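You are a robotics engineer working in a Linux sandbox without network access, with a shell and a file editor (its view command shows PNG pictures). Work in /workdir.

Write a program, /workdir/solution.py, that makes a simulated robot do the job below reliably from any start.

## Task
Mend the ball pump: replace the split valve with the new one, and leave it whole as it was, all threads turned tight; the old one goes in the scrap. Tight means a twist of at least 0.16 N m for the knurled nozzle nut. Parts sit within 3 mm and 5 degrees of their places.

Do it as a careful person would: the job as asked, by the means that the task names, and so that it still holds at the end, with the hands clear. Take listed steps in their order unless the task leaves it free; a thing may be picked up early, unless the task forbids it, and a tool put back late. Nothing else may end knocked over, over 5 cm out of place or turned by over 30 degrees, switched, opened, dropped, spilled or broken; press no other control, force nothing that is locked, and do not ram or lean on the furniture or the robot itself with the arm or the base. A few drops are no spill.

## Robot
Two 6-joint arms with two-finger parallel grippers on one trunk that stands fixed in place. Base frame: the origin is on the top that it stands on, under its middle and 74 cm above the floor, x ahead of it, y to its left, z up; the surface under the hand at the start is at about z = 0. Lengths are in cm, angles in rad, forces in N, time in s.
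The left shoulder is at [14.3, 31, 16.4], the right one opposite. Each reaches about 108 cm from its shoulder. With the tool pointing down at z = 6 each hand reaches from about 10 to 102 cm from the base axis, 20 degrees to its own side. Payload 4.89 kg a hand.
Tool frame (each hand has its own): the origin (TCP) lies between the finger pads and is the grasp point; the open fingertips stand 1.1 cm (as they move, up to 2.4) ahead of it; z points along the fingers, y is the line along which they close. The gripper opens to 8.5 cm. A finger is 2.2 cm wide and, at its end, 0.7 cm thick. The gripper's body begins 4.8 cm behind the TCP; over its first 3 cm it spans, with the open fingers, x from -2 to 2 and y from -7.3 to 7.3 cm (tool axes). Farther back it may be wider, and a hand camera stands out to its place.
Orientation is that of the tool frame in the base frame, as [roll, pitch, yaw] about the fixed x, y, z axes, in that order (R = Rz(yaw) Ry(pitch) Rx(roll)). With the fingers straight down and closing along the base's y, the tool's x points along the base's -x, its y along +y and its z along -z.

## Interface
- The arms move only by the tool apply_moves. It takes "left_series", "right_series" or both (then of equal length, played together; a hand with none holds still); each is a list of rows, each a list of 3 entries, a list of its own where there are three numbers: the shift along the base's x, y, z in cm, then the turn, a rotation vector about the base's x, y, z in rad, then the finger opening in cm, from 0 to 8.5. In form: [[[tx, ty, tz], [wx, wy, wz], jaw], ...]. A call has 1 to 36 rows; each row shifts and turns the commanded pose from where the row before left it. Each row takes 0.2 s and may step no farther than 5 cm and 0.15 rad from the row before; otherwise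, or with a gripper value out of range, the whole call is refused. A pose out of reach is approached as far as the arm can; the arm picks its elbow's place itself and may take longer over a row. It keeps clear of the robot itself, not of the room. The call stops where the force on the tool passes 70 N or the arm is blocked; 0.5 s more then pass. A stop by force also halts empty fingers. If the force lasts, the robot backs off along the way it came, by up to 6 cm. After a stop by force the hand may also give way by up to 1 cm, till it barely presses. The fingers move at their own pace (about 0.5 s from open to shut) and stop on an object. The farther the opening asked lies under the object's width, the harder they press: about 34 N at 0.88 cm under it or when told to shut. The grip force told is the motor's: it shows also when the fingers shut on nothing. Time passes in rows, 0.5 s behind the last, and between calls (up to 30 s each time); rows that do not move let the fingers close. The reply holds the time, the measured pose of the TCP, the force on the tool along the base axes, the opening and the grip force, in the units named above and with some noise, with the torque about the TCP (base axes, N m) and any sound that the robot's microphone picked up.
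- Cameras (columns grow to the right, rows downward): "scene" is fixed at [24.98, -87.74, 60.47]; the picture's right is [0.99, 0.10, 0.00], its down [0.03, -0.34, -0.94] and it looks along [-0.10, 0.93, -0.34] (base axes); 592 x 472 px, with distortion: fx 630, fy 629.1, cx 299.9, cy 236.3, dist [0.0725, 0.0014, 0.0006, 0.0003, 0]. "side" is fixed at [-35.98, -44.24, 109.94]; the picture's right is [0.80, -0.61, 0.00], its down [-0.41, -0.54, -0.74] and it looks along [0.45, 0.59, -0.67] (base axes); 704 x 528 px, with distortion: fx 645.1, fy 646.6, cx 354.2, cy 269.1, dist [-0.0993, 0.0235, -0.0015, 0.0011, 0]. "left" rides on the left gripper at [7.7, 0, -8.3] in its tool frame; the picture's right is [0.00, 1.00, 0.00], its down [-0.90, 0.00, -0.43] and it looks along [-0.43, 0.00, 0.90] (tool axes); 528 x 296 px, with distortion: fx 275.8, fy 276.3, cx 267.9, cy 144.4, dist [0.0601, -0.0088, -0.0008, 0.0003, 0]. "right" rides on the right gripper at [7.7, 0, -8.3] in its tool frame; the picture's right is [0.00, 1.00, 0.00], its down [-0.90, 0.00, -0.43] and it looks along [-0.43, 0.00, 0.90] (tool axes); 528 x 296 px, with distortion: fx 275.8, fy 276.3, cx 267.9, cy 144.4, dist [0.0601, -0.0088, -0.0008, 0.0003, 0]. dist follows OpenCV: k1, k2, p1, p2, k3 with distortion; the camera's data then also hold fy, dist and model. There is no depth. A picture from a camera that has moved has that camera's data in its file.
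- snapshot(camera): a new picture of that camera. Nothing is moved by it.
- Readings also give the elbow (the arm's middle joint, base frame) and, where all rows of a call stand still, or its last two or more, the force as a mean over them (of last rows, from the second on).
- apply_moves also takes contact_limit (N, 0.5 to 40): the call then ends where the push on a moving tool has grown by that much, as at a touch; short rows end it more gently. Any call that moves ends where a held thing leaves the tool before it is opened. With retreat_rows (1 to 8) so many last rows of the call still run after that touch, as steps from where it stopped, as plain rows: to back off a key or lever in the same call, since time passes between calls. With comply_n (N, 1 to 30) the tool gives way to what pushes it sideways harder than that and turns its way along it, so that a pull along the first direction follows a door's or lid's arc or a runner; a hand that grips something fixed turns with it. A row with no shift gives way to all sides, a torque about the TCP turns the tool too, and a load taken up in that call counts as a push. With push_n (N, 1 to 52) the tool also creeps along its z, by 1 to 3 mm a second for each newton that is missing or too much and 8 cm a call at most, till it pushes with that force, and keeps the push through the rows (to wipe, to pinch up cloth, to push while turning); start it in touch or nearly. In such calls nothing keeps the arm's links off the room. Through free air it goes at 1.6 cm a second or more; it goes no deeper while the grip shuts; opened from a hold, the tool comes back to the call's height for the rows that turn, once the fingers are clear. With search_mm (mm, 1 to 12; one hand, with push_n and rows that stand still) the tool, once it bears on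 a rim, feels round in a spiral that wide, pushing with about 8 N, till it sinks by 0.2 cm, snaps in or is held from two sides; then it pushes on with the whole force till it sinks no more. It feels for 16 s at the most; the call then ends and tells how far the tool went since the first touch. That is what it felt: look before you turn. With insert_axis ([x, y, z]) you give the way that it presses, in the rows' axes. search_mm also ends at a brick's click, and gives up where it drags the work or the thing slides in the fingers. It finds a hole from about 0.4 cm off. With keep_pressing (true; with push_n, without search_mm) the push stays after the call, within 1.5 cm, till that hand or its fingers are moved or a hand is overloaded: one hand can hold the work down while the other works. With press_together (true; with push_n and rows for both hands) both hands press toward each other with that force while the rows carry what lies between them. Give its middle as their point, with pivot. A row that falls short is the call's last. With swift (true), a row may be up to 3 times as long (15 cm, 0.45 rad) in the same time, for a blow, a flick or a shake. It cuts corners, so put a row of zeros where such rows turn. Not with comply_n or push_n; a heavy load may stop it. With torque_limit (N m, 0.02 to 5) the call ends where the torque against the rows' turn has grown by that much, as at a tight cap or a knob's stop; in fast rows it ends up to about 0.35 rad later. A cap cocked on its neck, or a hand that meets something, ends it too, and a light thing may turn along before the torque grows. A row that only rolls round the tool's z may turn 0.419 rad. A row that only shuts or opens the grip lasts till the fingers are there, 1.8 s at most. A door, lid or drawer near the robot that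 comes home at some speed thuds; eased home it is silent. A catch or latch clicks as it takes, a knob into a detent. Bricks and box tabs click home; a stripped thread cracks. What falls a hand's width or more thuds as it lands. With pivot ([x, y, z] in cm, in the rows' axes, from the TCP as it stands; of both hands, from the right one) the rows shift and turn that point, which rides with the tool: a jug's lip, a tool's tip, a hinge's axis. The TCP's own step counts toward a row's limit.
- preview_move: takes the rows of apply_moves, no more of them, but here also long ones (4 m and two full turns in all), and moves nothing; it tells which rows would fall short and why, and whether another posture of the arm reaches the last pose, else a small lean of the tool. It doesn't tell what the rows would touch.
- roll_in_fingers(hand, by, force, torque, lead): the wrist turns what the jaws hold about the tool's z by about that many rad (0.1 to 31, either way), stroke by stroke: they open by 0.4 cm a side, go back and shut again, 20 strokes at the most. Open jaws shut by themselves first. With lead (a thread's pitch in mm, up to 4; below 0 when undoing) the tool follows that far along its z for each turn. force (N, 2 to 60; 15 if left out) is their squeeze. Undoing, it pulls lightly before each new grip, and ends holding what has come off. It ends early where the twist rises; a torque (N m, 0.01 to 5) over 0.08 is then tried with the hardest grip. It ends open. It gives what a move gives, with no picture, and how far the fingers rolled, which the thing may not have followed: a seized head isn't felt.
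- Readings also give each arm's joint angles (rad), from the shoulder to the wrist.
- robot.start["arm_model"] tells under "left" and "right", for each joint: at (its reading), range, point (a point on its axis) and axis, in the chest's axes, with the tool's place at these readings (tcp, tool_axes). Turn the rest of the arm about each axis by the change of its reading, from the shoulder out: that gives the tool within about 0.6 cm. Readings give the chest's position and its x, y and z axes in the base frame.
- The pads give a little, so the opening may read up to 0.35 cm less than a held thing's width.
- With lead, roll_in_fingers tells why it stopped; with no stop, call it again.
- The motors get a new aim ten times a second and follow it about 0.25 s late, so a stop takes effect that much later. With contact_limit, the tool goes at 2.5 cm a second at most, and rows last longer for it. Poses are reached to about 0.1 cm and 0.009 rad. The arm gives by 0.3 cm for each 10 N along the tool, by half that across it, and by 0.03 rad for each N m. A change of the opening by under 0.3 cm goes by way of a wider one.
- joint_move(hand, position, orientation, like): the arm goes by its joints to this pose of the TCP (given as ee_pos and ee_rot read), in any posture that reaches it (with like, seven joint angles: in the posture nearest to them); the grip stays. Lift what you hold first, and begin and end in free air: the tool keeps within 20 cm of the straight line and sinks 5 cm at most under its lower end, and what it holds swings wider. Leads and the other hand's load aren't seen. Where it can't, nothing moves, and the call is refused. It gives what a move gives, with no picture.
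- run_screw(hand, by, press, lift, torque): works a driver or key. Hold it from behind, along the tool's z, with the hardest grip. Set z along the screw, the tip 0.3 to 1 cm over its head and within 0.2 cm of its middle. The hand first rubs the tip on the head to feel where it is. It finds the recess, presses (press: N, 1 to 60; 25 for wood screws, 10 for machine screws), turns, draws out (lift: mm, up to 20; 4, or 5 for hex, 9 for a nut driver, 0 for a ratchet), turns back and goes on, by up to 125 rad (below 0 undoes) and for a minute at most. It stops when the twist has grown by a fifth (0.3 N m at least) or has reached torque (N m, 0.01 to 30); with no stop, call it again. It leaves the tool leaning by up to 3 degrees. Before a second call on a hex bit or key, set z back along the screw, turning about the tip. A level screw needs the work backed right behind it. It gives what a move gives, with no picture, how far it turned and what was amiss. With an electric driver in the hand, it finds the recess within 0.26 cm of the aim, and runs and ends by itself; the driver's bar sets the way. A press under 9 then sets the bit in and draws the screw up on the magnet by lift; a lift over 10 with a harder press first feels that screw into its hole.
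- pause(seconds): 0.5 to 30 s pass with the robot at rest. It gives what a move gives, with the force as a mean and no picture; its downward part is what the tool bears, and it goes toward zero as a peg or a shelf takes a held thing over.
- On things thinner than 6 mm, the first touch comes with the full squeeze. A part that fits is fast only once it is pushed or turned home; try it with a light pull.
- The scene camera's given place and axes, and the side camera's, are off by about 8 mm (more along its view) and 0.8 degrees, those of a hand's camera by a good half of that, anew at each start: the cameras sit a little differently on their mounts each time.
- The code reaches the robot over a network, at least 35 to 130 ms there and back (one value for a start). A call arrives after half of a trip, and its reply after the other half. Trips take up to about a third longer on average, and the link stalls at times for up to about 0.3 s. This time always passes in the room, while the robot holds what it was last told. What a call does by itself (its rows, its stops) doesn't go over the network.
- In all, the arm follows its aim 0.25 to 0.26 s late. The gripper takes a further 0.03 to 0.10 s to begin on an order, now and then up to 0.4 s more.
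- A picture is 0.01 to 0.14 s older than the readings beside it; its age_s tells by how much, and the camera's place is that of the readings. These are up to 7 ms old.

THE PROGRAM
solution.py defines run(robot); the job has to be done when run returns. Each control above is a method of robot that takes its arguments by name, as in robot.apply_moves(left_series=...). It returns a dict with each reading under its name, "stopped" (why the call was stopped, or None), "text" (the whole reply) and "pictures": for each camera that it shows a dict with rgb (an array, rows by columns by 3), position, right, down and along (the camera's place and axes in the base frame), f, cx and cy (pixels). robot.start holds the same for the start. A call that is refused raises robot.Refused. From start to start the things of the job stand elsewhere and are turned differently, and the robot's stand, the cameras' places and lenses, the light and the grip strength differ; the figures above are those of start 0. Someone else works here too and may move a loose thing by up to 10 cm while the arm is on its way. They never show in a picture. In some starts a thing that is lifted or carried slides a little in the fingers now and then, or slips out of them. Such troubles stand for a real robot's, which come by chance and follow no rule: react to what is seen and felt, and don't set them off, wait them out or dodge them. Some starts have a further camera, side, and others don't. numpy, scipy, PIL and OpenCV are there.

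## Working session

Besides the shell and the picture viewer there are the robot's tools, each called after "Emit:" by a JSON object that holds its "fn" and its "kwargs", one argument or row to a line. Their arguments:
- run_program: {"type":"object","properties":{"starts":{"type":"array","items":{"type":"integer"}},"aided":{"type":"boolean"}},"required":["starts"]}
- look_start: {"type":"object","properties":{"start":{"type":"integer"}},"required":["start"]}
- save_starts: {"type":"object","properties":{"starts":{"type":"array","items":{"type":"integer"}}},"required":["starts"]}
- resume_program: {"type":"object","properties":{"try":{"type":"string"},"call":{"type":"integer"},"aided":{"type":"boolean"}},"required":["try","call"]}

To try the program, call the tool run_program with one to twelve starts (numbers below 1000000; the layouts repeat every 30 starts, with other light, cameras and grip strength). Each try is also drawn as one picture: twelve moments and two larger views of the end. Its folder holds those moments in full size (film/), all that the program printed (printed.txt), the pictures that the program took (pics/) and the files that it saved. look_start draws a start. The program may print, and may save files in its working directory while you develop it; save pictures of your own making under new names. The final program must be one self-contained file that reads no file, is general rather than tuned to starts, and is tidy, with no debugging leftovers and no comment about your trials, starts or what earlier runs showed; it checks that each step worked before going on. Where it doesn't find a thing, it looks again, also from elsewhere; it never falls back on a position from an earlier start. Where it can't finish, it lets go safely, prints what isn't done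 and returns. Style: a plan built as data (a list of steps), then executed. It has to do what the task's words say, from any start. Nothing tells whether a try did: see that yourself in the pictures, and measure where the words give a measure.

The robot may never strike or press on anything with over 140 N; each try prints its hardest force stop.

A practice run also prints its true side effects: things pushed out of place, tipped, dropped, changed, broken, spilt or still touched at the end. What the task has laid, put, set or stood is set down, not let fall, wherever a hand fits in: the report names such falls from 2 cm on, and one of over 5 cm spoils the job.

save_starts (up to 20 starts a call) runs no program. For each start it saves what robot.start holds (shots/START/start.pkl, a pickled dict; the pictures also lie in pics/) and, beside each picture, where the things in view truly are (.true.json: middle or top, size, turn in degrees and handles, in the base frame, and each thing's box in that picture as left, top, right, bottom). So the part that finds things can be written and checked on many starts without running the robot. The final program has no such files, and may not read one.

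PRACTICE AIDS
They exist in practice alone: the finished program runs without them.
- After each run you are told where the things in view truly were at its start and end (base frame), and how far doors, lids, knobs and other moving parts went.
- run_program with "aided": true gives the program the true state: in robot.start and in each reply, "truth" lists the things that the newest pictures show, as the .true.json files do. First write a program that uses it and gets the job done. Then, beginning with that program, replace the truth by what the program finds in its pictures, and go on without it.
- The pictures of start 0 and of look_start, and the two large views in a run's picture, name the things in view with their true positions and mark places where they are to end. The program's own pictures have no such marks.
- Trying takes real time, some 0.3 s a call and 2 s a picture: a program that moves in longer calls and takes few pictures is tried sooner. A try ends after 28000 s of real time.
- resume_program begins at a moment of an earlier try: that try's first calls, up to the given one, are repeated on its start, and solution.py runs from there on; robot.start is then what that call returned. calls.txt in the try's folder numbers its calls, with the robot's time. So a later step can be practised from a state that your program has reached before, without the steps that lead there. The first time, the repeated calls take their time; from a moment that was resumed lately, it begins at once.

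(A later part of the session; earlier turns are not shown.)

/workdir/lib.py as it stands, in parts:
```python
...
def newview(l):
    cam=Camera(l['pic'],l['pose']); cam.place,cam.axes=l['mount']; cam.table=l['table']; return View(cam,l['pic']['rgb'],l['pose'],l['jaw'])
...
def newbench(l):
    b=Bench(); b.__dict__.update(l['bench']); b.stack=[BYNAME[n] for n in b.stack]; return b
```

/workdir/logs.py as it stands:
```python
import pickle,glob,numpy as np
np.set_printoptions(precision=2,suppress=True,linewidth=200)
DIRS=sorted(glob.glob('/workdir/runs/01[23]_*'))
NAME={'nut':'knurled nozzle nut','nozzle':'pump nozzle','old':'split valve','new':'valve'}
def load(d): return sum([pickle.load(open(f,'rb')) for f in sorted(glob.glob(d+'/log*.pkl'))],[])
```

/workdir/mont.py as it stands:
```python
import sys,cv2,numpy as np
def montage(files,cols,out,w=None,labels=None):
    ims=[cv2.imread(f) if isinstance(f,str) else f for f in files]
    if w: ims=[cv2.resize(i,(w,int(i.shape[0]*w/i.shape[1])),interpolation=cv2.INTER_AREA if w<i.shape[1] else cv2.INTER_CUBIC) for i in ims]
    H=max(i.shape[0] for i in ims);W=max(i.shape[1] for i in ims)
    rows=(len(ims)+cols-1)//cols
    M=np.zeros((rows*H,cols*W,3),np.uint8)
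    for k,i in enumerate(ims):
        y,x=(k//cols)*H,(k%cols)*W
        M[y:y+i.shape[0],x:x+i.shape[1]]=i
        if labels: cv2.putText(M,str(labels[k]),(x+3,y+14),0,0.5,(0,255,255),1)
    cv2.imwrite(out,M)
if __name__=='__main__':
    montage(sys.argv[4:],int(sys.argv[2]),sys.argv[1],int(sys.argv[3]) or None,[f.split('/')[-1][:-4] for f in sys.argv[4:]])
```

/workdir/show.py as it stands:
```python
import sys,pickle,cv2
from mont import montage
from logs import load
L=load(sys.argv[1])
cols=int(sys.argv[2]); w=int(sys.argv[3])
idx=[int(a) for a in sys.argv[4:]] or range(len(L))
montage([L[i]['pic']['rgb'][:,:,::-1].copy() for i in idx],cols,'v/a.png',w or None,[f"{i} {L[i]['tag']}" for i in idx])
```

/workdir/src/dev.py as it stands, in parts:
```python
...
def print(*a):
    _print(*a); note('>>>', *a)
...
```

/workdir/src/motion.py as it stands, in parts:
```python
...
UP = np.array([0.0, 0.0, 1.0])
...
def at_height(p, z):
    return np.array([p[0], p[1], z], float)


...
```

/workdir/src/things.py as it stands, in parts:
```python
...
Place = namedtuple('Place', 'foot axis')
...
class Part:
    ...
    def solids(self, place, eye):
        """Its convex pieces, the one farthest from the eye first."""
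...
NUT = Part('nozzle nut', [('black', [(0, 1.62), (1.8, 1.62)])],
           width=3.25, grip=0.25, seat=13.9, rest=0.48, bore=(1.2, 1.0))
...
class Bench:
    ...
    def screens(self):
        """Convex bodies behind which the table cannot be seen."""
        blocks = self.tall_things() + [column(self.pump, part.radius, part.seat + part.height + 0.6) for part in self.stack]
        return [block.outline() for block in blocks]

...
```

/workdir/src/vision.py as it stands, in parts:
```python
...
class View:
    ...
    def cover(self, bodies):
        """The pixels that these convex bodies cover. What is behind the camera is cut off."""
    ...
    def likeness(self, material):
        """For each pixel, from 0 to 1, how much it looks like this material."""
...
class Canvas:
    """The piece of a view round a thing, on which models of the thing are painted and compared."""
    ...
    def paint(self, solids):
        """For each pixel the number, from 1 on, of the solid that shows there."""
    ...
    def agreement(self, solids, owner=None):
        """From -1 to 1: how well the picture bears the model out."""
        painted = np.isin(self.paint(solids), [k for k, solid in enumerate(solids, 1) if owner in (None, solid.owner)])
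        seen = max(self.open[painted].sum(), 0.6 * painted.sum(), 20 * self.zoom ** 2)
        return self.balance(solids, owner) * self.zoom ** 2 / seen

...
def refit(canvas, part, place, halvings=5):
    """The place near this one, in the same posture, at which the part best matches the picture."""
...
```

```bash
cd /workdir && for s in 4 11; do echo == $s; awk '/STEP put the new valve in/{f=1} f' runs/018_start$s/out.txt | cut -c1-200 | grep -v 'sight_part\|shows_dimple' | head -60; done
```

```text
== 4
 283.2 STEP put the new valve in
 283.2   pick_up new valve
 283.2     find new valve
 283.2       choose cost 1.75 heading -4.19 lean 0.02 jaw 6.0 room 3.3
 288.2       PIC 24 look_at<look_closely [18.65 34.81 19.23] | new valve [17.4, 36.1, 1.2] t0 | nozzle [19.1, -3.9, 2.5] t0 | nozzle nut [19.0, 6.1, 0.9] t0
 288.2       choose cost 2.81 heading 0.52 lean -0.23 jaw 6.0 room 2.5
 293.9       PIC 25 look_at<look_closely [20.81 37.55 12.07] | split valve [29.6, 27.4, 1.6] t0 | new valve [17.4, 36.1, 1.2] t0 | nozzle [19.1, -3.9, 2.5] t0 | nozzle nut [19.0, 6.1, 0.9] t0
 293.9     choose cost 0.00 heading -0.52 lean -0.79 jaw 3.2 room 2.7
 298.1     PIC 26 pick_up<g [23.81 32.33  8.73] | new valve [17.4, 36.1, 1.2] t0 | nozzle [19.1, -3.9, 2.5] t0 | nozzle nut [19.0, 6.1, 0.9] t0
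 298.1     check_place  new valve Place([17.43 36.05  2.4 ] [-0. -0. -1.]) -> Place([17.33 36.09  2.4 ] [ 0.  0. -1.]) (0.0s)
 299.6     PIC 27 pick_up<g [20.73 34.18  5.35] | new valve [12.1, 30.3, 0.7] t90 | nozzle [19.1, -3.9, 2.5] t0 | nozzle nut [19.0, 6.1, 0.9] t0
 299.6     check_place  new valve Place([17.33 36.09  2.4 ] [ 0.  0. -1.]) -> None (0.1s)
 301.0     find new valve
 301.0       choose cost 1.75 heading -4.19 lean 0.02 jaw 6.0 room 3.3
 309.0       PIC 28 look_at<look_closely [18.5  34.8  19.17] | new valve [12.1, 30.3, 0.7] t90 | nozzle [19.1, -3.9, 2.5] t0 | nozzle nut [19.0, 6.1, 0.9] t0
 309.0       choose cost 2.52 heading 1.05 lean 0.02 jaw 6.0 room 1.6
 312.8       PIC 29 look_at<look_closely [11.56 28.57 19.22] | split valve [29.6, 27.4, 1.6] t0 | new valve [12.1, 30.3, 0.7] t90 | nozzle [19.1, -3.9, 2.5] t0 | nozzle nut [19.0, 6.1, 0.9] t0
 312.8 >>> Setback: there is no room for the hand.
 312.8 recover
 312.8   let_go
 317.0   inspect
 317.0     choose cost 0.00 heading 1.57 lean 0.35 jaw 6.0 room 7.3
 319.7     PIC 30 look_at<inspect [17.39 18.22 25.54] | split valve [29.6, 27.4, 1.6] t0 | new valve [12.1, 30.3, 0.7] t90 | nozzle [19.1, -3.9, 2.5] t0 | nozzle nut [19.0, 6.1, 0.9] t0
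 319.7     sight_pump  [nozzle, nozzle nut] -> [[17.01 19.64  0.  ], -2.17, 0.31654695] (0.7s)
 319.7     sight_pump  [split valve] -> [[17.01 19.86  0.  ], -1.12, -0.8660131] (0.2s)
 319.7     sight_pump  [new valve] -> [[17.01 19.86  0.  ], -1.12, -0.9995335] (0.2s)
 319.7     sight_pump  [nozzle] -> [[17.   19.93  0.  ], -1.60, 0.14031138] (0.4s)
 319.7     sight_pump  [] -> [[17.   19.83  0.  ], 0.00, 0.74739] (0.0s)
 319.7 STEP put the new valve in
 319.7   pick_up new valve
 319.7     find new valve
 319.7       choose cost 1.75 heading 1.57 lean 0.02 jaw 6.0 room 4.1
 324.2       PIC 31 look_at<look_closely [12.55 28.55 19.23] | split valve [29.6, 27.4, 1.6] t0 | new valve [12.1, 30.3, 0.7] t90 | nozzle [19.1, -3.9, 2.5] t0 | nozzle nut [19.0, 6.1, 0.9] t0
 324.2       choose cost 0.81 heading 0.00 lean 0.02 jaw 6.0 room 0.5
 330.8       PIC 32 look_at<look_closely [12.94 29.82 12.51] | split valve [29.6, 27.4, 1.6] t0 | new valve [12.1, 30.3, 0.7] t90 | nozzle [19.1, -3.9, 2.5] t0 | nozzle nut [19.0, 6.1, 0.9] t0
 330.8 >>> Setback: there is no room for the hand.
 330.8 recover
 330.8   let_go
 334.9   inspect
 334.9     choose cost 0.00 heading 1.57 lean 0.35 jaw 6.0 room 7.3
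 340.4     PIC 33 look_at<inspect [17.4  18.22 25.61] | split valve [29.6, 27.4, 1.6] t0 | new valve [12.1, 30.3, 0.7] t90 | nozzle [19.1, -3.9, 2.5] t0 | nozzle nut [19.0, 6.1, 0.9] t0
 340.4     sight_pump  [nozzle, nozzle nut] -> [[17.03 19.64  0.  ], -2.20, 0.31073883] (0.6s)
 340.4     sight_pump  [split valve] -> [[17.03 19.81  0.  ], -1.12, -0.83695763] (0.2s)
 340.4     sight_pump  [new valve] -> [[17.03 19.81  0.  ], -1.12, -0.99946934] (0.2s)
 340.4     sight_pump  [nozzle] -> [[17.02 19.89  0.  ], -1.60, 0.12682168] (0.4s)
 340.4     sight_pump  [] -> [[17.02 19.81  0.  ], 0.00, 0.7983075] (0.0s)
 340.4 STEP put the new valve in
 340.4   pick_up new valve
 340.4     find new valve
 340.4       choose cost 1.75 heading 1.57 lean 0.02 jaw 6.0 room 4.0
 344.7       PIC 34 look_at<look_closely [12.43 28.58 19.19] | split valve [29.6, 27.4, 1.6] t0 | new valve [12.1, 30.3, 0.7] t90 | nozzle [19.1, -3.9, 2.5] t0 | nozzle nut [19.0, 6.1, 0.9] t0
 344.7       choose cost 0.82 heading 0.00 lean 0.02 jaw 6.0 room 0.5
 351.4       PIC 35 look_at<look_closely [13.04 29.85 12.67] | split valve [29.6, 27.4, 1.6] t0 | new valve [12.1, 30.3, 0.7] t90 | nozzle [19.1, -3.9, 2.5] t0 | nozzle nut [19.0, 6.1, 0.9] t0
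 351.4 >>> Setback: there is no room for the hand.
 351.4 recover
 351.4   let_go
 355.6   inspect
 355.6     choose cost 0.00 heading 1.57 lean 0.35 jaw 6.0 room 7.3
 361.1     PIC 36 look_at<inspect [17.37 18.16 25.6 ] | split valve [29.6, 27.4, 1.6] t0 | new valve [12.1, 30.3, 0.7] t90 | nozzle [19.1, -3.9, 2.5] t0 | nozzle nut [19.0, 6.1, 0.9] t0
 361.1     sight_pump  [nozzle, nozzle nut] -> [[17.02 19.67  0.  ], -2.23, 0.3107011] (0.7s)
== 11
 292.2 STEP put the new valve in
 292.2   pick_up new valve
 292.2     find new valve
 292.2       choose cost 0.00 heading 1.05 lean 0.02 jaw 6.0 room 3.8
 297.6       PIC 24 look_at<look_closely [21.79 10.18 12.42] | new valve [21.8, 9.8, 1.2] t0 | nozzle [16.9, -6.1, 2.5] t0 | nozzle nut [17.0, 3.7, 0.9] t0
 297.6       choose cost 0.75 heading 0.00 lean 0.02 jaw 6.0 room 3.7
 301.3       PIC 25 look_at<look_closely [22.1  10.06 12.45] | new valve [21.8, 9.8, 1.2] t0 | nozzle [16.9, -6.1, 2.5] t0 | nozzle nut [17.0, 3.7, 0.9] t0
 301.3     choose cost 0.00 heading -1.83 lean -0.79 jaw 3.2 room 1.9
 307.4     PIC 26 pick_up<g [20.09  2.59  8.66] | split valve [2.3, 20.5, 1.6] t0 | new valve [21.8, 9.8, 1.2] t0 | nozzle [16.9, -6.1, 2.5] t0 | nozzle nut [17.0, 3.7, 0.9] t0
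 307.4     check_place  new valve Place([21.84  9.82  2.4 ] [-0. -0. -1.]) -> Place([21.86  9.84  2.4 ] [ 0.  0. -1.]) (0.0s)
 308.9     PIC 27 pick_up<g [20.71  6.1   5.23] | new valve [21.8, 9.8, 1.2] t0 | nozzle [16.9, -6.1, 2.5] t0 | nozzle nut [17.0, 3.7, 0.9] t0
 308.9     check_place  new valve Place([21.86  9.84  2.4 ] [ 0.  0. -1.]) -> Place([21.86  9.84  2.4 ] [ 0.  0. -1.]) (0.0s)
 313.0     hold new valve [0.65 0.   1.75] lean 2.35 w 1.39 err [0.04 0.04 0.04]
 315.6   set_down
 315.6 >>> Setback: there is no room for the hand.
 315.6 recover
 320.6   set_down
 320.6 >>> Setback: there is no room for the hand.
 320.6 recover
 325.5   set_down
 325.5 >>> Setback: there is no room for the hand.
 325.5 recover
 330.4   set_down
 330.4 >>> Setback: there is no room for the hand.
 330.4 STEP put the new valve in
 330.4   pick_up new valve
 330.4     find new valve
 330.4       choose cost 0.00 heading 0.00 lean 0.00 jaw 0.4 room 9.4
 338.5       PIC 28 look_at<sweep [11.09 10.22 29.22] | split valve [2.3, 20.5, 1.6] t0 | nozzle [16.9, -6.1, 2.5] t0 | nozzle nut [17.0, 3.7, 0.9] t0
 338.5       choose cost 0.00 heading -3.14 lean 0.00 jaw 0.4 room 14.9
 347.4       PIC 29 look_at<sweep [22.85 23.76 29.06] | nozzle [16.9, -6.1, 2.5] t0 | nozzle nut [17.0, 3.7, 0.9] t0
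 347.4       choose cost 0.00 heading 1.57 lean 0.00 jaw 0.4 room 14.4
 351.9       PIC 30 look_at<sweep [16.71  5.95 29.11] | split valve [2.3, 20.5, 1.6] t0 | nozzle [16.9, -6.1, 2.5] t0 | nozzle nut [17.0, 3.7, 0.9] t0
 351.9       choose cost 1.75 heading 1.05 lean 0.02 jaw 0.4 room 5.2
 356.2       PIC 31 look_at<look_closely [12.95 21.65 18.85] | split valve [2.3, 20.5, 1.6] t0 | nozzle [16.9, -6.1, 2.5] t0 | nozzle nut [17.0, 3.7, 0.9] t0
 356.2       choose cost 2.81 heading -3.67 lean -0.23 jaw 0.4 room 3.8
 362.7       PIC 32 look_at<look_closely [11.73 24.91 11.87] | split valve [2.3, 20.5, 1.6] t0 | new valve [12.1, 24.7, 9.3] t32 | nozzle [16.9, -6.1, 2.5] t0 | nozzle nut [17.0, 3.7, 0.9] t0
 362.7       choose cost 0.81 heading 1.05 lean 0.02 jaw 0.4 room 3.1
 367.6       PIC 33 look_at<look_closely [ 9.1  26.6  12.48] | split valve [2.3, 20.5, 1.6] t0 | new valve [9.2, 26.8, 9.9] t47 | nozzle [16.9, -6.1, 2.5] t0 | nozzle nut [17.0, 3.7, 0.9] t0
 367.6       choose cost 2.51 heading -4.19 lean 0.02 jaw 0.4 room 3.4
 372.1       PIC 34 look_at<look_closely [13.   30.45 18.92] | split valve [2.3, 20.5, 1.6] t0 | nozzle [16.9, -6.1, 2.5] t0 | nozzle nut [17.0, 3.7, 0.9] t0
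 372.1       choose cost 0.00 heading -3.14 lean 0.00 jaw 0.4 room 9.3
 376.8       PIC 35 look_at<sweep [14.94 27.77 29.19] | split valve [2.3, 20.5, 1.6] t0 | nozzle [16.9, -6.1, 2.5] t0 | nozzle nut [17.0, 3.7, 0.9] t0
 376.8       choose cost 0.00 heading 0.00 lean 0.00 jaw 0.4 room 8.5
 384.9       PIC 36 look_at<sweep [18.98 34.23 29.03] | nozzle [16.9, -6.1, 2.5] t0 | nozzle nut [17.0, 3.7, 0.9] t0
 384.9       choose cost 0.00 heading -1.57 lean 0.00 jaw 0.4 room 6.5
 389.8       PIC 37 look_at<sweep [17.19 37.81 29.03] | split valve [2.3, 20.5, 1.6] t0 | nozzle [16.9, -6.1, 2.5] t0 | nozzle nut [17.0, 3.7, 0.9] t0
 389.8       choose cost 1.75 heading 1.57 lean 0.02 jaw 0.4 room 5.1
 400.2       PIC 38 look_at<look_closely [19.14 18.05 18.99] | split valve [2.3, 20.5, 1.6] t0 | nozzle [16.9, -6.1, 2.5] t0 | nozzle nut [17.0, 3.7, 0.9] t0
 400.2       choose cost 0.75 heading 0.52 lean 0.02 jaw 0.4 room 3.9
 405.1       PIC 39 look_at<look_closely [19.57 30.3  12.32] | new valve [19.8, 30.4, 9.8] t47 | nozzle [16.9, -6.1, 2.5] t0 | nozzle nut [17.0, 3.7, 0.9] t0
 405.1       choose cost 0.76 heading 1.57 lean 0.02 jaw 0.4 room 6.7
 408.9       PIC 40 look_at<look_closely [25.01 34.27 12.45] | new valve [25.0, 34.5, 9.9] t47 | nozzle [16.9, -6.1, 2.5] t0 | nozzle nut [17.0, 3.7, 0.9] t0
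 408.9       choose cost 0.76 heading 0.52 lean 0.02 jaw 0.4 room 2.9
 412.5       PIC 41 look_at<look_closely [24.99 41.44 12.49] | new valve [25.2, 41.6, 9.9] t47 | nozzle [16.9, -6.1, 2.5] t0 | nozzle nut [17.0, 3.7, 0.9] t0
 412.5       choose cost 3.15 heading 1.57 lean 0.32 jaw 0.4 room 1.7
 416.6       PIC 42 look_at<look_closely [30.39 42.04 12.1 ] | new valve [30.4, 43.0, 9.7] t64 | nozzle [16.9, -6.1, 2.5] t0 | nozzle nut [17.0, 3.7, 0.9] t0
 416.6       choose cost 0.00 heading 0.00 lean 0.00 jaw 0.4 room 11.0
 427.6       PIC 43 look_at<sweep [14.9  -7.81 28.87] | nozzle [16.9, -6.1, 2.5] t0 | nozzle nut [17.0, 3.7, 0.9] t0
 427.6       choose cost 1.57 heading 1.05 lean 0.00 jaw 0.4 room 3.0
```

```bash
cd /workdir && awk '/STEP put the nut back/{f=1} f' runs/018_start0/out.txt | cut -c1-230 | head -40; python3 show.py runs/018_start0 3 0 57 58 59 60 61 62
```

```text
 526.4 STEP put the nut back
 526.4   pick_up nozzle nut
 526.4     find nozzle nut
 526.4       choose cost 0.00 heading 1.05 lean 0.02 jaw 6.0 room 7.6
 531.4       PIC 56 look_at<look_closely [18.88  6.4  12.29] | nozzle nut [19.0, 6.0, 0.9] t0
 531.4       sight_part  nozzle nut [18.97  5.97  0.83] -> [[0.83503264, Place([19.01  5.92  0.  ] [0. 0. 1.])], [-0.05, Place([15.69 16.39  0.  ] [0. 0. 1.])]] (0.7s)
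 531.4       choose cost 0.75 heading 0.00 lean 0.02 jaw 6.0 room 5.8
 535.6       PIC 57 look_at<look_closely [19.31  6.16 12.34] | nozzle nut [19.0, 6.0, 0.9] t0
 535.6       sight_part  nozzle nut [19.01  5.92  0.9 ] -> [[0.862743, Place([18.95  6.06  0.  ] [0. 0. 1.])]] (0.3s)
 535.6     choose cost 0.00 heading -0.52 lean -0.79 jaw 5.0 room 3.7
 539.8     PIC 58 pick_up<g [24.79  2.74  8.3 ] | nozzle nut [19.0, 6.0, 0.9] t0
 539.8     check_place  nozzle nut Place([18.95  6.06  1.8 ] [-0. -0. -1.]) -> None (0.1s)
 540.9     find nozzle nut
 540.9       choose cost 0.00 heading 1.05 lean 0.02 jaw 6.0 room 7.5
 546.2       PIC 59 look_at<look_closely [18.85  6.53 12.37] | nozzle nut [19.0, 6.0, 0.9] t0
 546.2       sight_part  nozzle nut [18.95  6.06  0.9 ] -> [[0.83027405, Place([18.98  5.96  0.  ] [0. 0. 1.])], [-0.11, Place([15.62 16.43  0.  ] [0. 0. 1.])]] (0.7s)
 546.2       choose cost 0.76 heading 0.00 lean 0.02 jaw 6.0 room 5.7
 550.2       PIC 60 look_at<look_closely [19.3   6.18 12.4 ] | nozzle nut [19.0, 6.0, 0.9] t0
 550.2       sight_part  nozzle nut [18.98  5.96  0.9 ] -> [[0.8614504, Place([18.95  6.03  0.  ] [0. 0. 1.])]] (0.3s)
 550.2     choose cost 0.00 heading -0.52 lean -0.79 jaw 5.0 room 3.7
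 554.4     PIC 61 pick_up<g [24.78  2.67  8.31] | nozzle nut [19.0, 6.0, 0.9] t0
 554.4     check_place  nozzle nut Place([18.95  6.03  1.8 ] [-0. -0. -1.]) -> Place([19.01  6.09  1.8 ] [ 0.  0. -1.]) (0.1s)
 555.9     PIC 62 pick_up<g [21.84  4.48  4.82] | nozzle nut [19.0, 6.0, 0.9] t0
 555.9     check_place  nozzle nut Place([19.01  6.09  1.8 ] [ 0.  0. -1.]) -> None (0.0s)
 557.3     find nozzle nut
 557.3       choose cost 0.00 heading 1.05 lean 0.02 jaw 6.0 room 7.4
 562.7       PIC 63 look_at<look_closely [19.    6.54 12.37] | nozzle nut [19.0, 6.0, 0.9] t0
 562.7       sight_part  nozzle nut [19.01  6.09  0.9 ] -> [[0.84498924, Place([18.98  5.94  0.  ] [0. 0. 1.])], [-0.13, Place([15.76 16.41  0.  ] [0. 0. 1.])]] (0.6s)
 562.7       choose cost 0.75 heading 0.00 lean 0.02 jaw 6.0 room 5.8
 566.7       PIC 64 look_at<look_closely [19.33  6.25 12.33] | nozzle nut [19.0, 6.0, 0.9] t0
 566.7       sight_part  nozzle nut [18.98  5.94  0.9 ] -> [[0.86139125, Place([18.97  6.04  0.  ] [0. 0. 1.])]] (0.3s)
 566.7     choose cost 0.00 heading -0.52 lean -0.79 jaw 5.0 room 3.7
 570.8     PIC 65 pick_up<g [24.78  2.7   8.25] | nozzle nut [19.0, 6.0, 0.9] t0
 570.8     check_place  nozzle nut Place([18.97  6.04  1.8 ] [-0. -0. -1.]) -> None (0.0s)
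 571.9     find nozzle nut
 571.9       choose cost 0.00 heading 1.05 lean 0.02 jaw 6.0 room 7.5
 577.2       PIC 66 look_at<look_closely [19.01  6.47 12.4 ] | nozzle nut [19.0, 6.0, 0.9] t0
 577.2       sight_part  nozzle nut [18.97  6.04  0.9 ] -> [[0.8576011, Place([18.99  5.96  0.  ] [0. 0. 1.])], [-0.12, Place([15.83 16.41  0.  ] [0. 0. 1.])]] (0.7s)
 577.2       choose cost 0.75 heading 0.00 lean 0.02 jaw 6.0 room 5.7
 581.3       PIC 67 look_at<look_closely [19.34  6.25 12.43] | nozzle nut [19.0, 6.0, 0.9] t0
```

View /workdir/v/a.png

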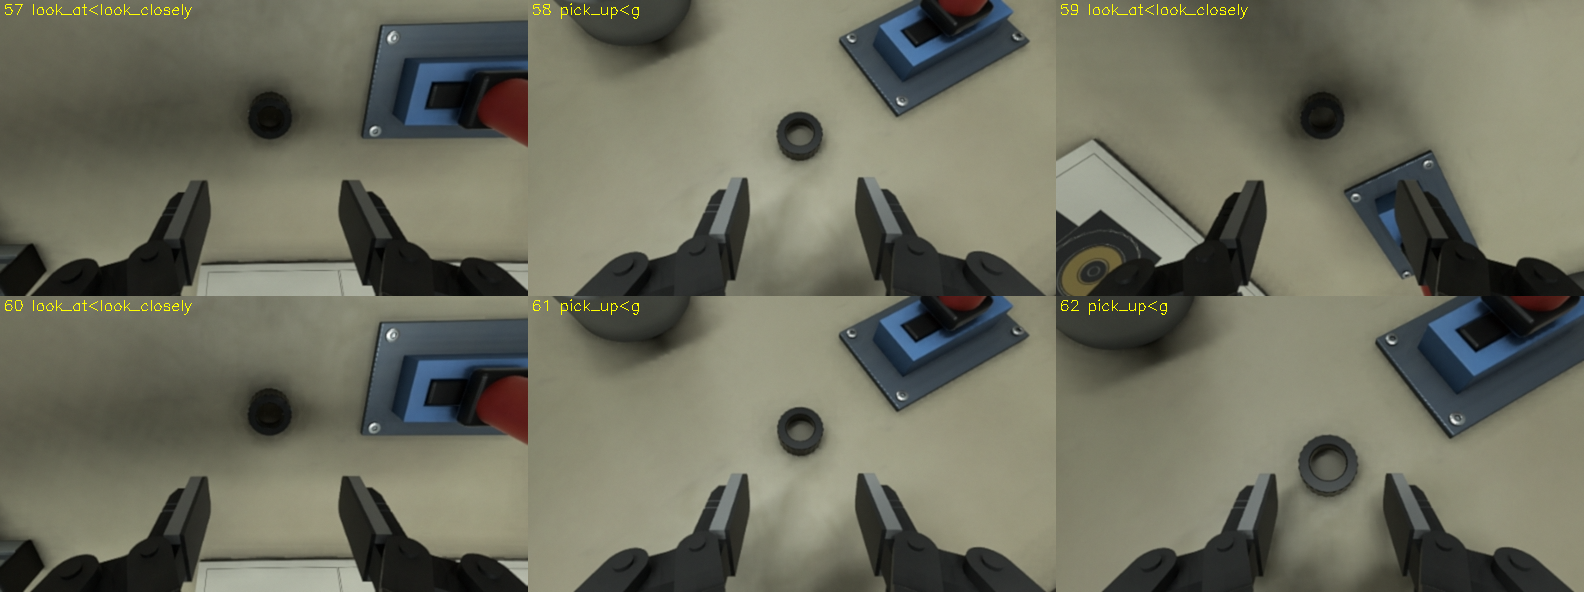

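```bash
cd /workdir && cat > t12.py <<'E'
from lib import *
ims=[]
for s in (0,8,3,21):
    L=load(f'runs/018_start{s}'); n=0
    for i,l in enumerate(L):
        t={q['name']:q for q in l['truth'] or []}.get(NAME['nut'])
        if 'pick_up' in l['tag'] and t and i>50 and np.linalg.norm(l['pose'][0]-t['centre'])<11 and l['pose'][1][2,2]>-0.8 and n<3:
            v=newview(l); b=newbench(l); pl=Place(at_height(t['centre'],0),UP); n+=1
            c=Canvas(v,NUT.solids(pl,v.eye),1.5,v.cover(b.screens())); p2=refit(c,NUT,pl)
            col=v.rgb[c.window]/v.camera.table; lab=cv2.resize(c.paint(NUT.solids(p2,v.eye)),col.shape[1::-1],interpolation=cv2.INTER_NEAREST)
            print(s,i,'agree %.2f'%c.agreement(NUT.solids(p2,v.eye)),p2.foot-pl.foot,'light pct',np.percentile(col.max(axis=2)[lab==1],[10,30,50,70,90]),'bg',np.median(col.max(axis=2)[lab==0]))
            ims.append(cv2.resize(v.rgb[c.window][...,::-1],(200,200))); ims.append(cv2.resize(cv2.cvtColor((255*v.likeness('black')[c.window]).astype(np.uint8),cv2.COLOR_GRAY2BGR),(200,200)))
montage(ims,6,'v/a.png')
E
python3 t12.py
```

```text
0 58 agree 0.43 [0.06 0.02 0.  ] light pct [0.18 0.3  0.35 0.4  0.47] bg 1.0329247894643336
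0 61 agree 0.45 [0.04 0.06 0.  ] light pct [0.17 0.29 0.35 0.4  0.46] bg 1.026303476711357
0 62 agree 0.06 [0.07 0.04 0.  ] light pct [0.23 0.39 0.43 0.52 0.6 ] bg 0.9261990899043506
8 58 agree 0.24 [0.09 0.   0.  ] light pct [0.2  0.33 0.39 0.46 0.55] bg 1.0347560296860157
8 61 agree 0.16 [0.07 0.04 0.  ] light pct [0.21 0.35 0.41 0.49 0.58] bg 1.057188148186356
8 64 agree 0.24 [0.11 0.04 0.  ] light pct [0.19 0.33 0.39 0.46 0.56] bg 1.0412905820482155
3 58 agree 0.28 [ 0.06 -0.06  0.  ] light pct [0.21 0.33 0.39 0.44 0.51] bg 1.1095890410958904
3 61 agree 0.34 [ 0.06 -0.06  0.  ] light pct [0.2  0.33 0.37 0.43 0.49] bg 1.0809462576844286
3 64 agree 0.35 [ 0.06 -0.06  0.  ] light pct [0.2  0.32 0.37 0.43 0.49] bg 1.0684931506849316
21 58 agree 0.56 [ 0.   -0.02  0.  ] light pct [0.14 0.26 0.31 0.36 0.42] bg 0.9265195305496097
21 59 agree -0.04 [ 0.09 -0.02  0.  ] light pct [0.25 0.44 0.5  0.6  0.67] bg 1.0093239561882668
21 62 agree 0.44 [0.04 0.   0.  ] light pct [0.17 0.3  0.36 0.41 0.47] bg 1.0334462621394533
```

View /workdir/v/a.png

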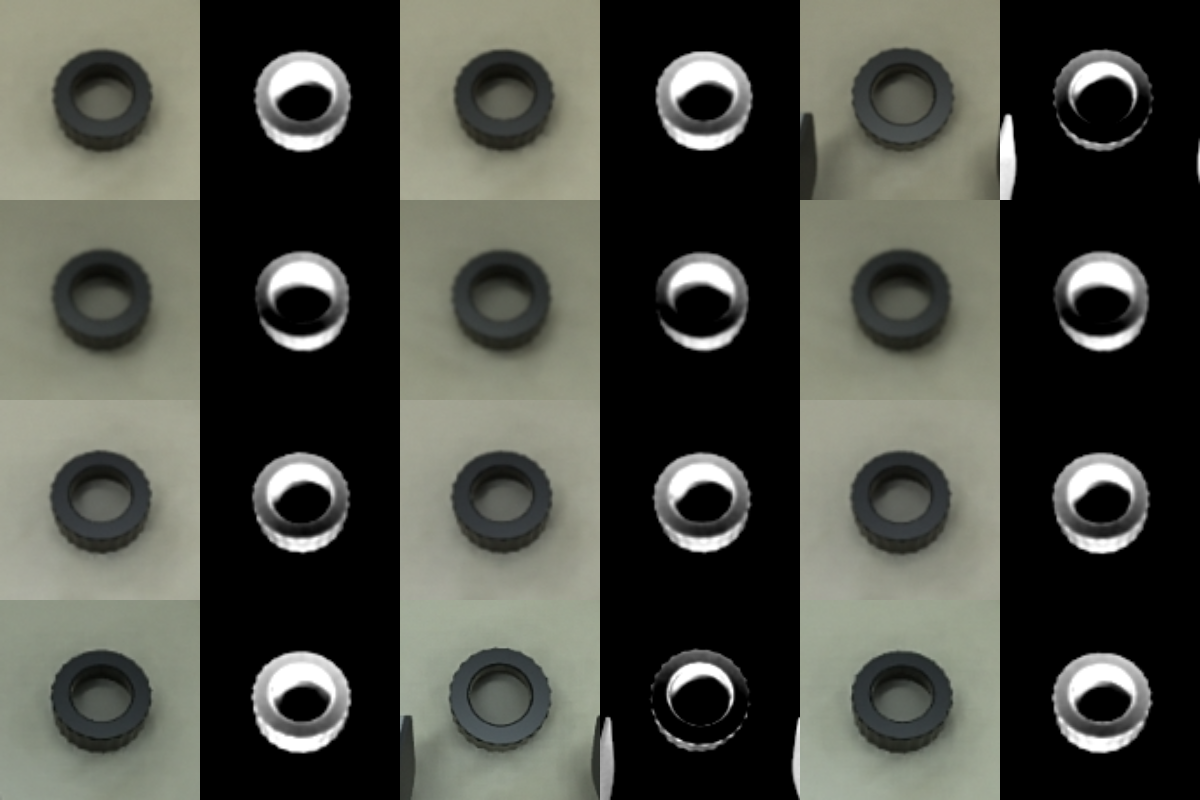

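```bash
cd /workdir && cat > t13.py <<'E'
from lib import *
for s in (0,8,3,21):
    L=load(f'runs/018_start{s}'); n=0
    for i,l in enumerate(L):
        t={q['name']:q for q in l['truth'] or []}.get(NAME['nut'])
        if ('pick_up' in l['tag'] or 'closely' in l['tag']) and t and i>50 and np.linalg.norm(l['pose'][0]-t['centre'])<13 and n<7:
            v=newview(l); b=newbench(l); pl=Place(at_height(t['centre'],0),UP); n+=1
            c=Canvas(v,NUT.solids(pl,v.eye),1.5,v.cover(b.screens()))
            col=(cv2.GaussianBlur((v.rgb / v.camera.table).astype(np.float32), (0, 0), 0.7) + 0.02)[c.window]; lab=cv2.resize(c.paint(NUT.solids(pl,v.eye)),col.shape[1::-1],interpolation=cv2.INTER_NEAREST)
            red,blue=np.log(col[...,0]/col[...,1]),np.log(col[...,2]/col[...,1]); light=col.max(axis=2)
            m=(lab==1)&(light>0.33); sh=(cv2.dilate(lab,np.ones((5,5)))==0)&(light<0.8)&(c.open[::c.zoom,::c.zoom]>0.9)
            f=lambda x,m:np.percentile(x[m],[10,50,90]) if m.sum()>10 else '-'
            print(s,i,'lit face red',f(red,m),'blue',f(blue,m),'| shadow light',f(light,sh),'red',f(red,sh),'blue',f(blue,sh))
E
python3 t13.py; cat t9.py; cat t8.py | head -60
```

```text
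0 53 lit face red [0.   0.01 0.02] blue [-0.07 -0.05 -0.04] | shadow light - red - blue -
0 56 lit face red [-0.01 -0.    0.01] blue [-0.02 -0.01  0.01] | shadow light [0.42 0.55 0.72] red [-0.    0.01  0.01] blue [-0.05 -0.04 -0.03]
0 57 lit face red [-0.01  0.    0.01] blue [-0.03 -0.02 -0.01] | shadow light [0.46 0.59 0.73] red [-0.    0.    0.01] blue [-0.05 -0.03 -0.01]
0 58 lit face red [-0.06 -0.04 -0.  ] blue [-0.01  0.1   0.13] | shadow light [0.73 0.76 0.79] red [-0.01  0.    0.01] blue [-0.02 -0.01 -0.01]
0 59 lit face red [-0.02 -0.    0.  ] blue [-0.02 -0.    0.01] | shadow light [0.42 0.56 0.71] red [-0.    0.01  0.01] blue [-0.05 -0.04 -0.02]
0 60 lit face red [-0.01 -0.    0.  ] blue [-0.03 -0.02 -0.  ] | shadow light [0.49 0.62 0.75] red [-0.    0.    0.01] blue [-0.05 -0.03 -0.01]
0 61 lit face red [-0.06 -0.05 -0.  ] blue [-0.01  0.1   0.13] | shadow light [0.72 0.77 0.79] red [-0.01  0.    0.  ] blue [-0.01 -0.01 -0.  ]
8 53 lit face red - blue - | shadow light [0.79 0.79 0.8 ] red [0.01 0.01 0.01] blue [-0.05 -0.04 -0.03]
8 56 lit face red [-0.03 -0.01 -0.  ] blue [-0.02 -0.01  0.  ] | shadow light [0.37 0.55 0.73] red [-0.01  0.    0.01] blue [-0.07 -0.05 -0.03]
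8 57 lit face red [-0.01 -0.01  0.  ] blue [-0.04 -0.03 -0.01] | shadow light [0.45 0.61 0.77] red [-0.01  0.    0.01] blue [-0.07 -0.04 -0.01]
8 58 lit face red [-0.06 -0.05 -0.01] blue [-0.02  0.1   0.13] | shadow light - red - blue -
8 59 lit face red [-0.03 -0.01  0.  ] blue [-0.03 -0.02  0.  ] | shadow light [0.34 0.51 0.71] red [-0.01  0.    0.01] blue [-0.07 -0.05 -0.04]
8 60 lit face red [-0.02 -0.    0.01] blue [-0.04 -0.02 -0.01] | shadow light [0.4  0.58 0.73] red [-0.01  0.    0.01] blue [-0.07 -0.04 -0.02]
8 61 lit face red [-0.06 -0.04 -0.  ] blue [-0.02  0.1   0.13] | shadow light - red - blue -
3 53 lit face red [-0.01  0.    0.01] blue [-0.07 -0.02 -0.01] | shadow light [0.72 0.76 0.79] red [-0.    0.01  0.02] blue [-0.04 -0.03 -0.02]
3 56 lit face red [-0.01 -0.    0.01] blue [-0.02  0.    0.02] | shadow light [0.47 0.62 0.73] red [-0.    0.    0.01] blue [-0.05 -0.04 -0.03]
3 57 lit face red [-0.02 -0.01  0.01] blue [-0.04 -0.01  0.02] | shadow light [0.51 0.68 0.77] red [-0.    0.    0.01] blue [-0.04 -0.03 -0.02]
3 58 lit face red [-0.06 -0.05 -0.01] blue [-0.01  0.11  0.14] | shadow light - red - blue -
3 59 lit face red [-0.02 -0.01  0.01] blue [-0.02 -0.    0.02] | shadow light [0.48 0.65 0.75] red [-0.    0.01  0.01] blue [-0.05 -0.04 -0.03]
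3 60 lit face red [-0.02 -0.    0.01] blue [-0.03 -0.01  0.01] | shadow light [0.48 0.65 0.76] red [-0.    0.    0.01] blue [-0.04 -0.03 -0.02]
3 61 lit face red [-0.07 -0.05 -0.  ] blue [-0.01  0.11  0.14] | shadow light - red - blue -
21 53 lit face red [-0.03 -0.02  0.  ] blue [-0.01  0.05  0.07] | shadow light - red - blue -
21 56 lit face red [-0.02 -0.01  0.  ] blue [-0.01  0.    0.01] | shadow light [0.46 0.58 0.72] red [-0.01  0.    0.01] blue [-0.04 -0.03 -0.02]
21 57 lit face red [-0.03 -0.01  0.01] blue [-0.05 -0.02  0.01] | shadow light [0.53 0.65 0.77] red [-0.01  0.    0.01] blue [-0.04 -0.03 -0.  ]
21 58 lit face red [-0.07 -0.06 -0.01] blue [-0.    0.12  0.14] | shadow light [0.72 0.78 0.8 ] red [-0.01 -0.01  0.  ] blue [-0.01  0.    0.01]
21 59 lit face red [-0.07 -0.06 -0.01] blue [0.   0.13 0.15] | shadow light [0.68 0.76 0.79] red [-0.01 -0.    0.01] blue [-0.02  0.    0.02]
21 60 lit face red [-0.03 -0.01  0.  ] blue [-0.    0.01  0.02] | shadow light [0.48 0.61 0.75] red [-0.01  0.    0.01] blue [-0.04 -0.03 -0.02]
21 61 lit face red [-0.02 -0.    0.  ] blue [-0.    0.01  0.02] | shadow light [0.44 0.56 0.73] red [-0.01  0.    0.01] blue [-0.04 -0.03 -0.02]
import sys
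from lib import *
L=load(sys.argv[1]); w=Work.__new__(Work); w.bench=b=newbench(L[12]); b.stack=[]; w.held=None; rng=np.random.default_rng(0)
blocks=b.obstacles(); print(b.tray,b.leaflet)
for y in range(48,-14,-3):
    row=''
    for x in range(-4,40,3):
        cell=''
        for part,lying in ((NEW_VALVE,0),(NEW_VALVE,1),(NOZZLE,1)):
            p=np.array([x,y,0.]); fl=b.floor(p)
            place=part.lying(p,rng.uniform(0,6.28),fl) if lying else Place(at_height(p,fl),UP)
            pts=part.outline(place); pts=pts[pts[:,2]>fl+0.3]
            if gap(np.column_stack([pts,0*pts[:,0]]),blocks)<0: cell+=' '; continue
            best='#'
            for cost,*way in sorted(ways_to_grasp(part,place),key=lambda q:q[0]):
                pose=grasp(part,*way)
                if w.room(pose,2*part.radius+0.8,blocks)>0.25 and w.room_for(Option(cost,[backed(pose,8),pose],2*part.radius+0.8),blocks)>0.25: best='.' if cost<0.7 else 'o'; break
            cell+=best
        row+=cell+' '
    print('%3d'%y,row)
from lib import *
for d in ('runs/014_start17','runs/014_start4'):
    L=load(d)
    for i,l in enumerate(L):
        v=newview(l); b=newbench(l) if l['bench']['plate'] else None
        if 'inspect' in l['tag']:
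            print(i,'empty %.2f'%sight_pump(v,b,[])[2],end='; ')
    print()
    for i,l in enumerate(L):
        v=newview(l); b=newbench(l) if l['bench']['plate'] else None
        if 'closely' in l['tag'] and i<47:
            for t in l['truth']:
                for k,p in PART.items():
                    if t['name']==NAME[k] and t['centre'][2]<5 and apart(t['centre'],l['pose'][0])<3:
                        s=sight_part(v,b,p,t['centre']); print(i,k,t['centre'],[('%.2f'%c,p.middle(q),posture(q)) for c,q in s])
    w=Work.__new__(Work); w.bench=newbench(L[10]); w.overviews=[newview(l) for l in L[:5]]; print(w.free_spots()[:48:4,:2].T)
```

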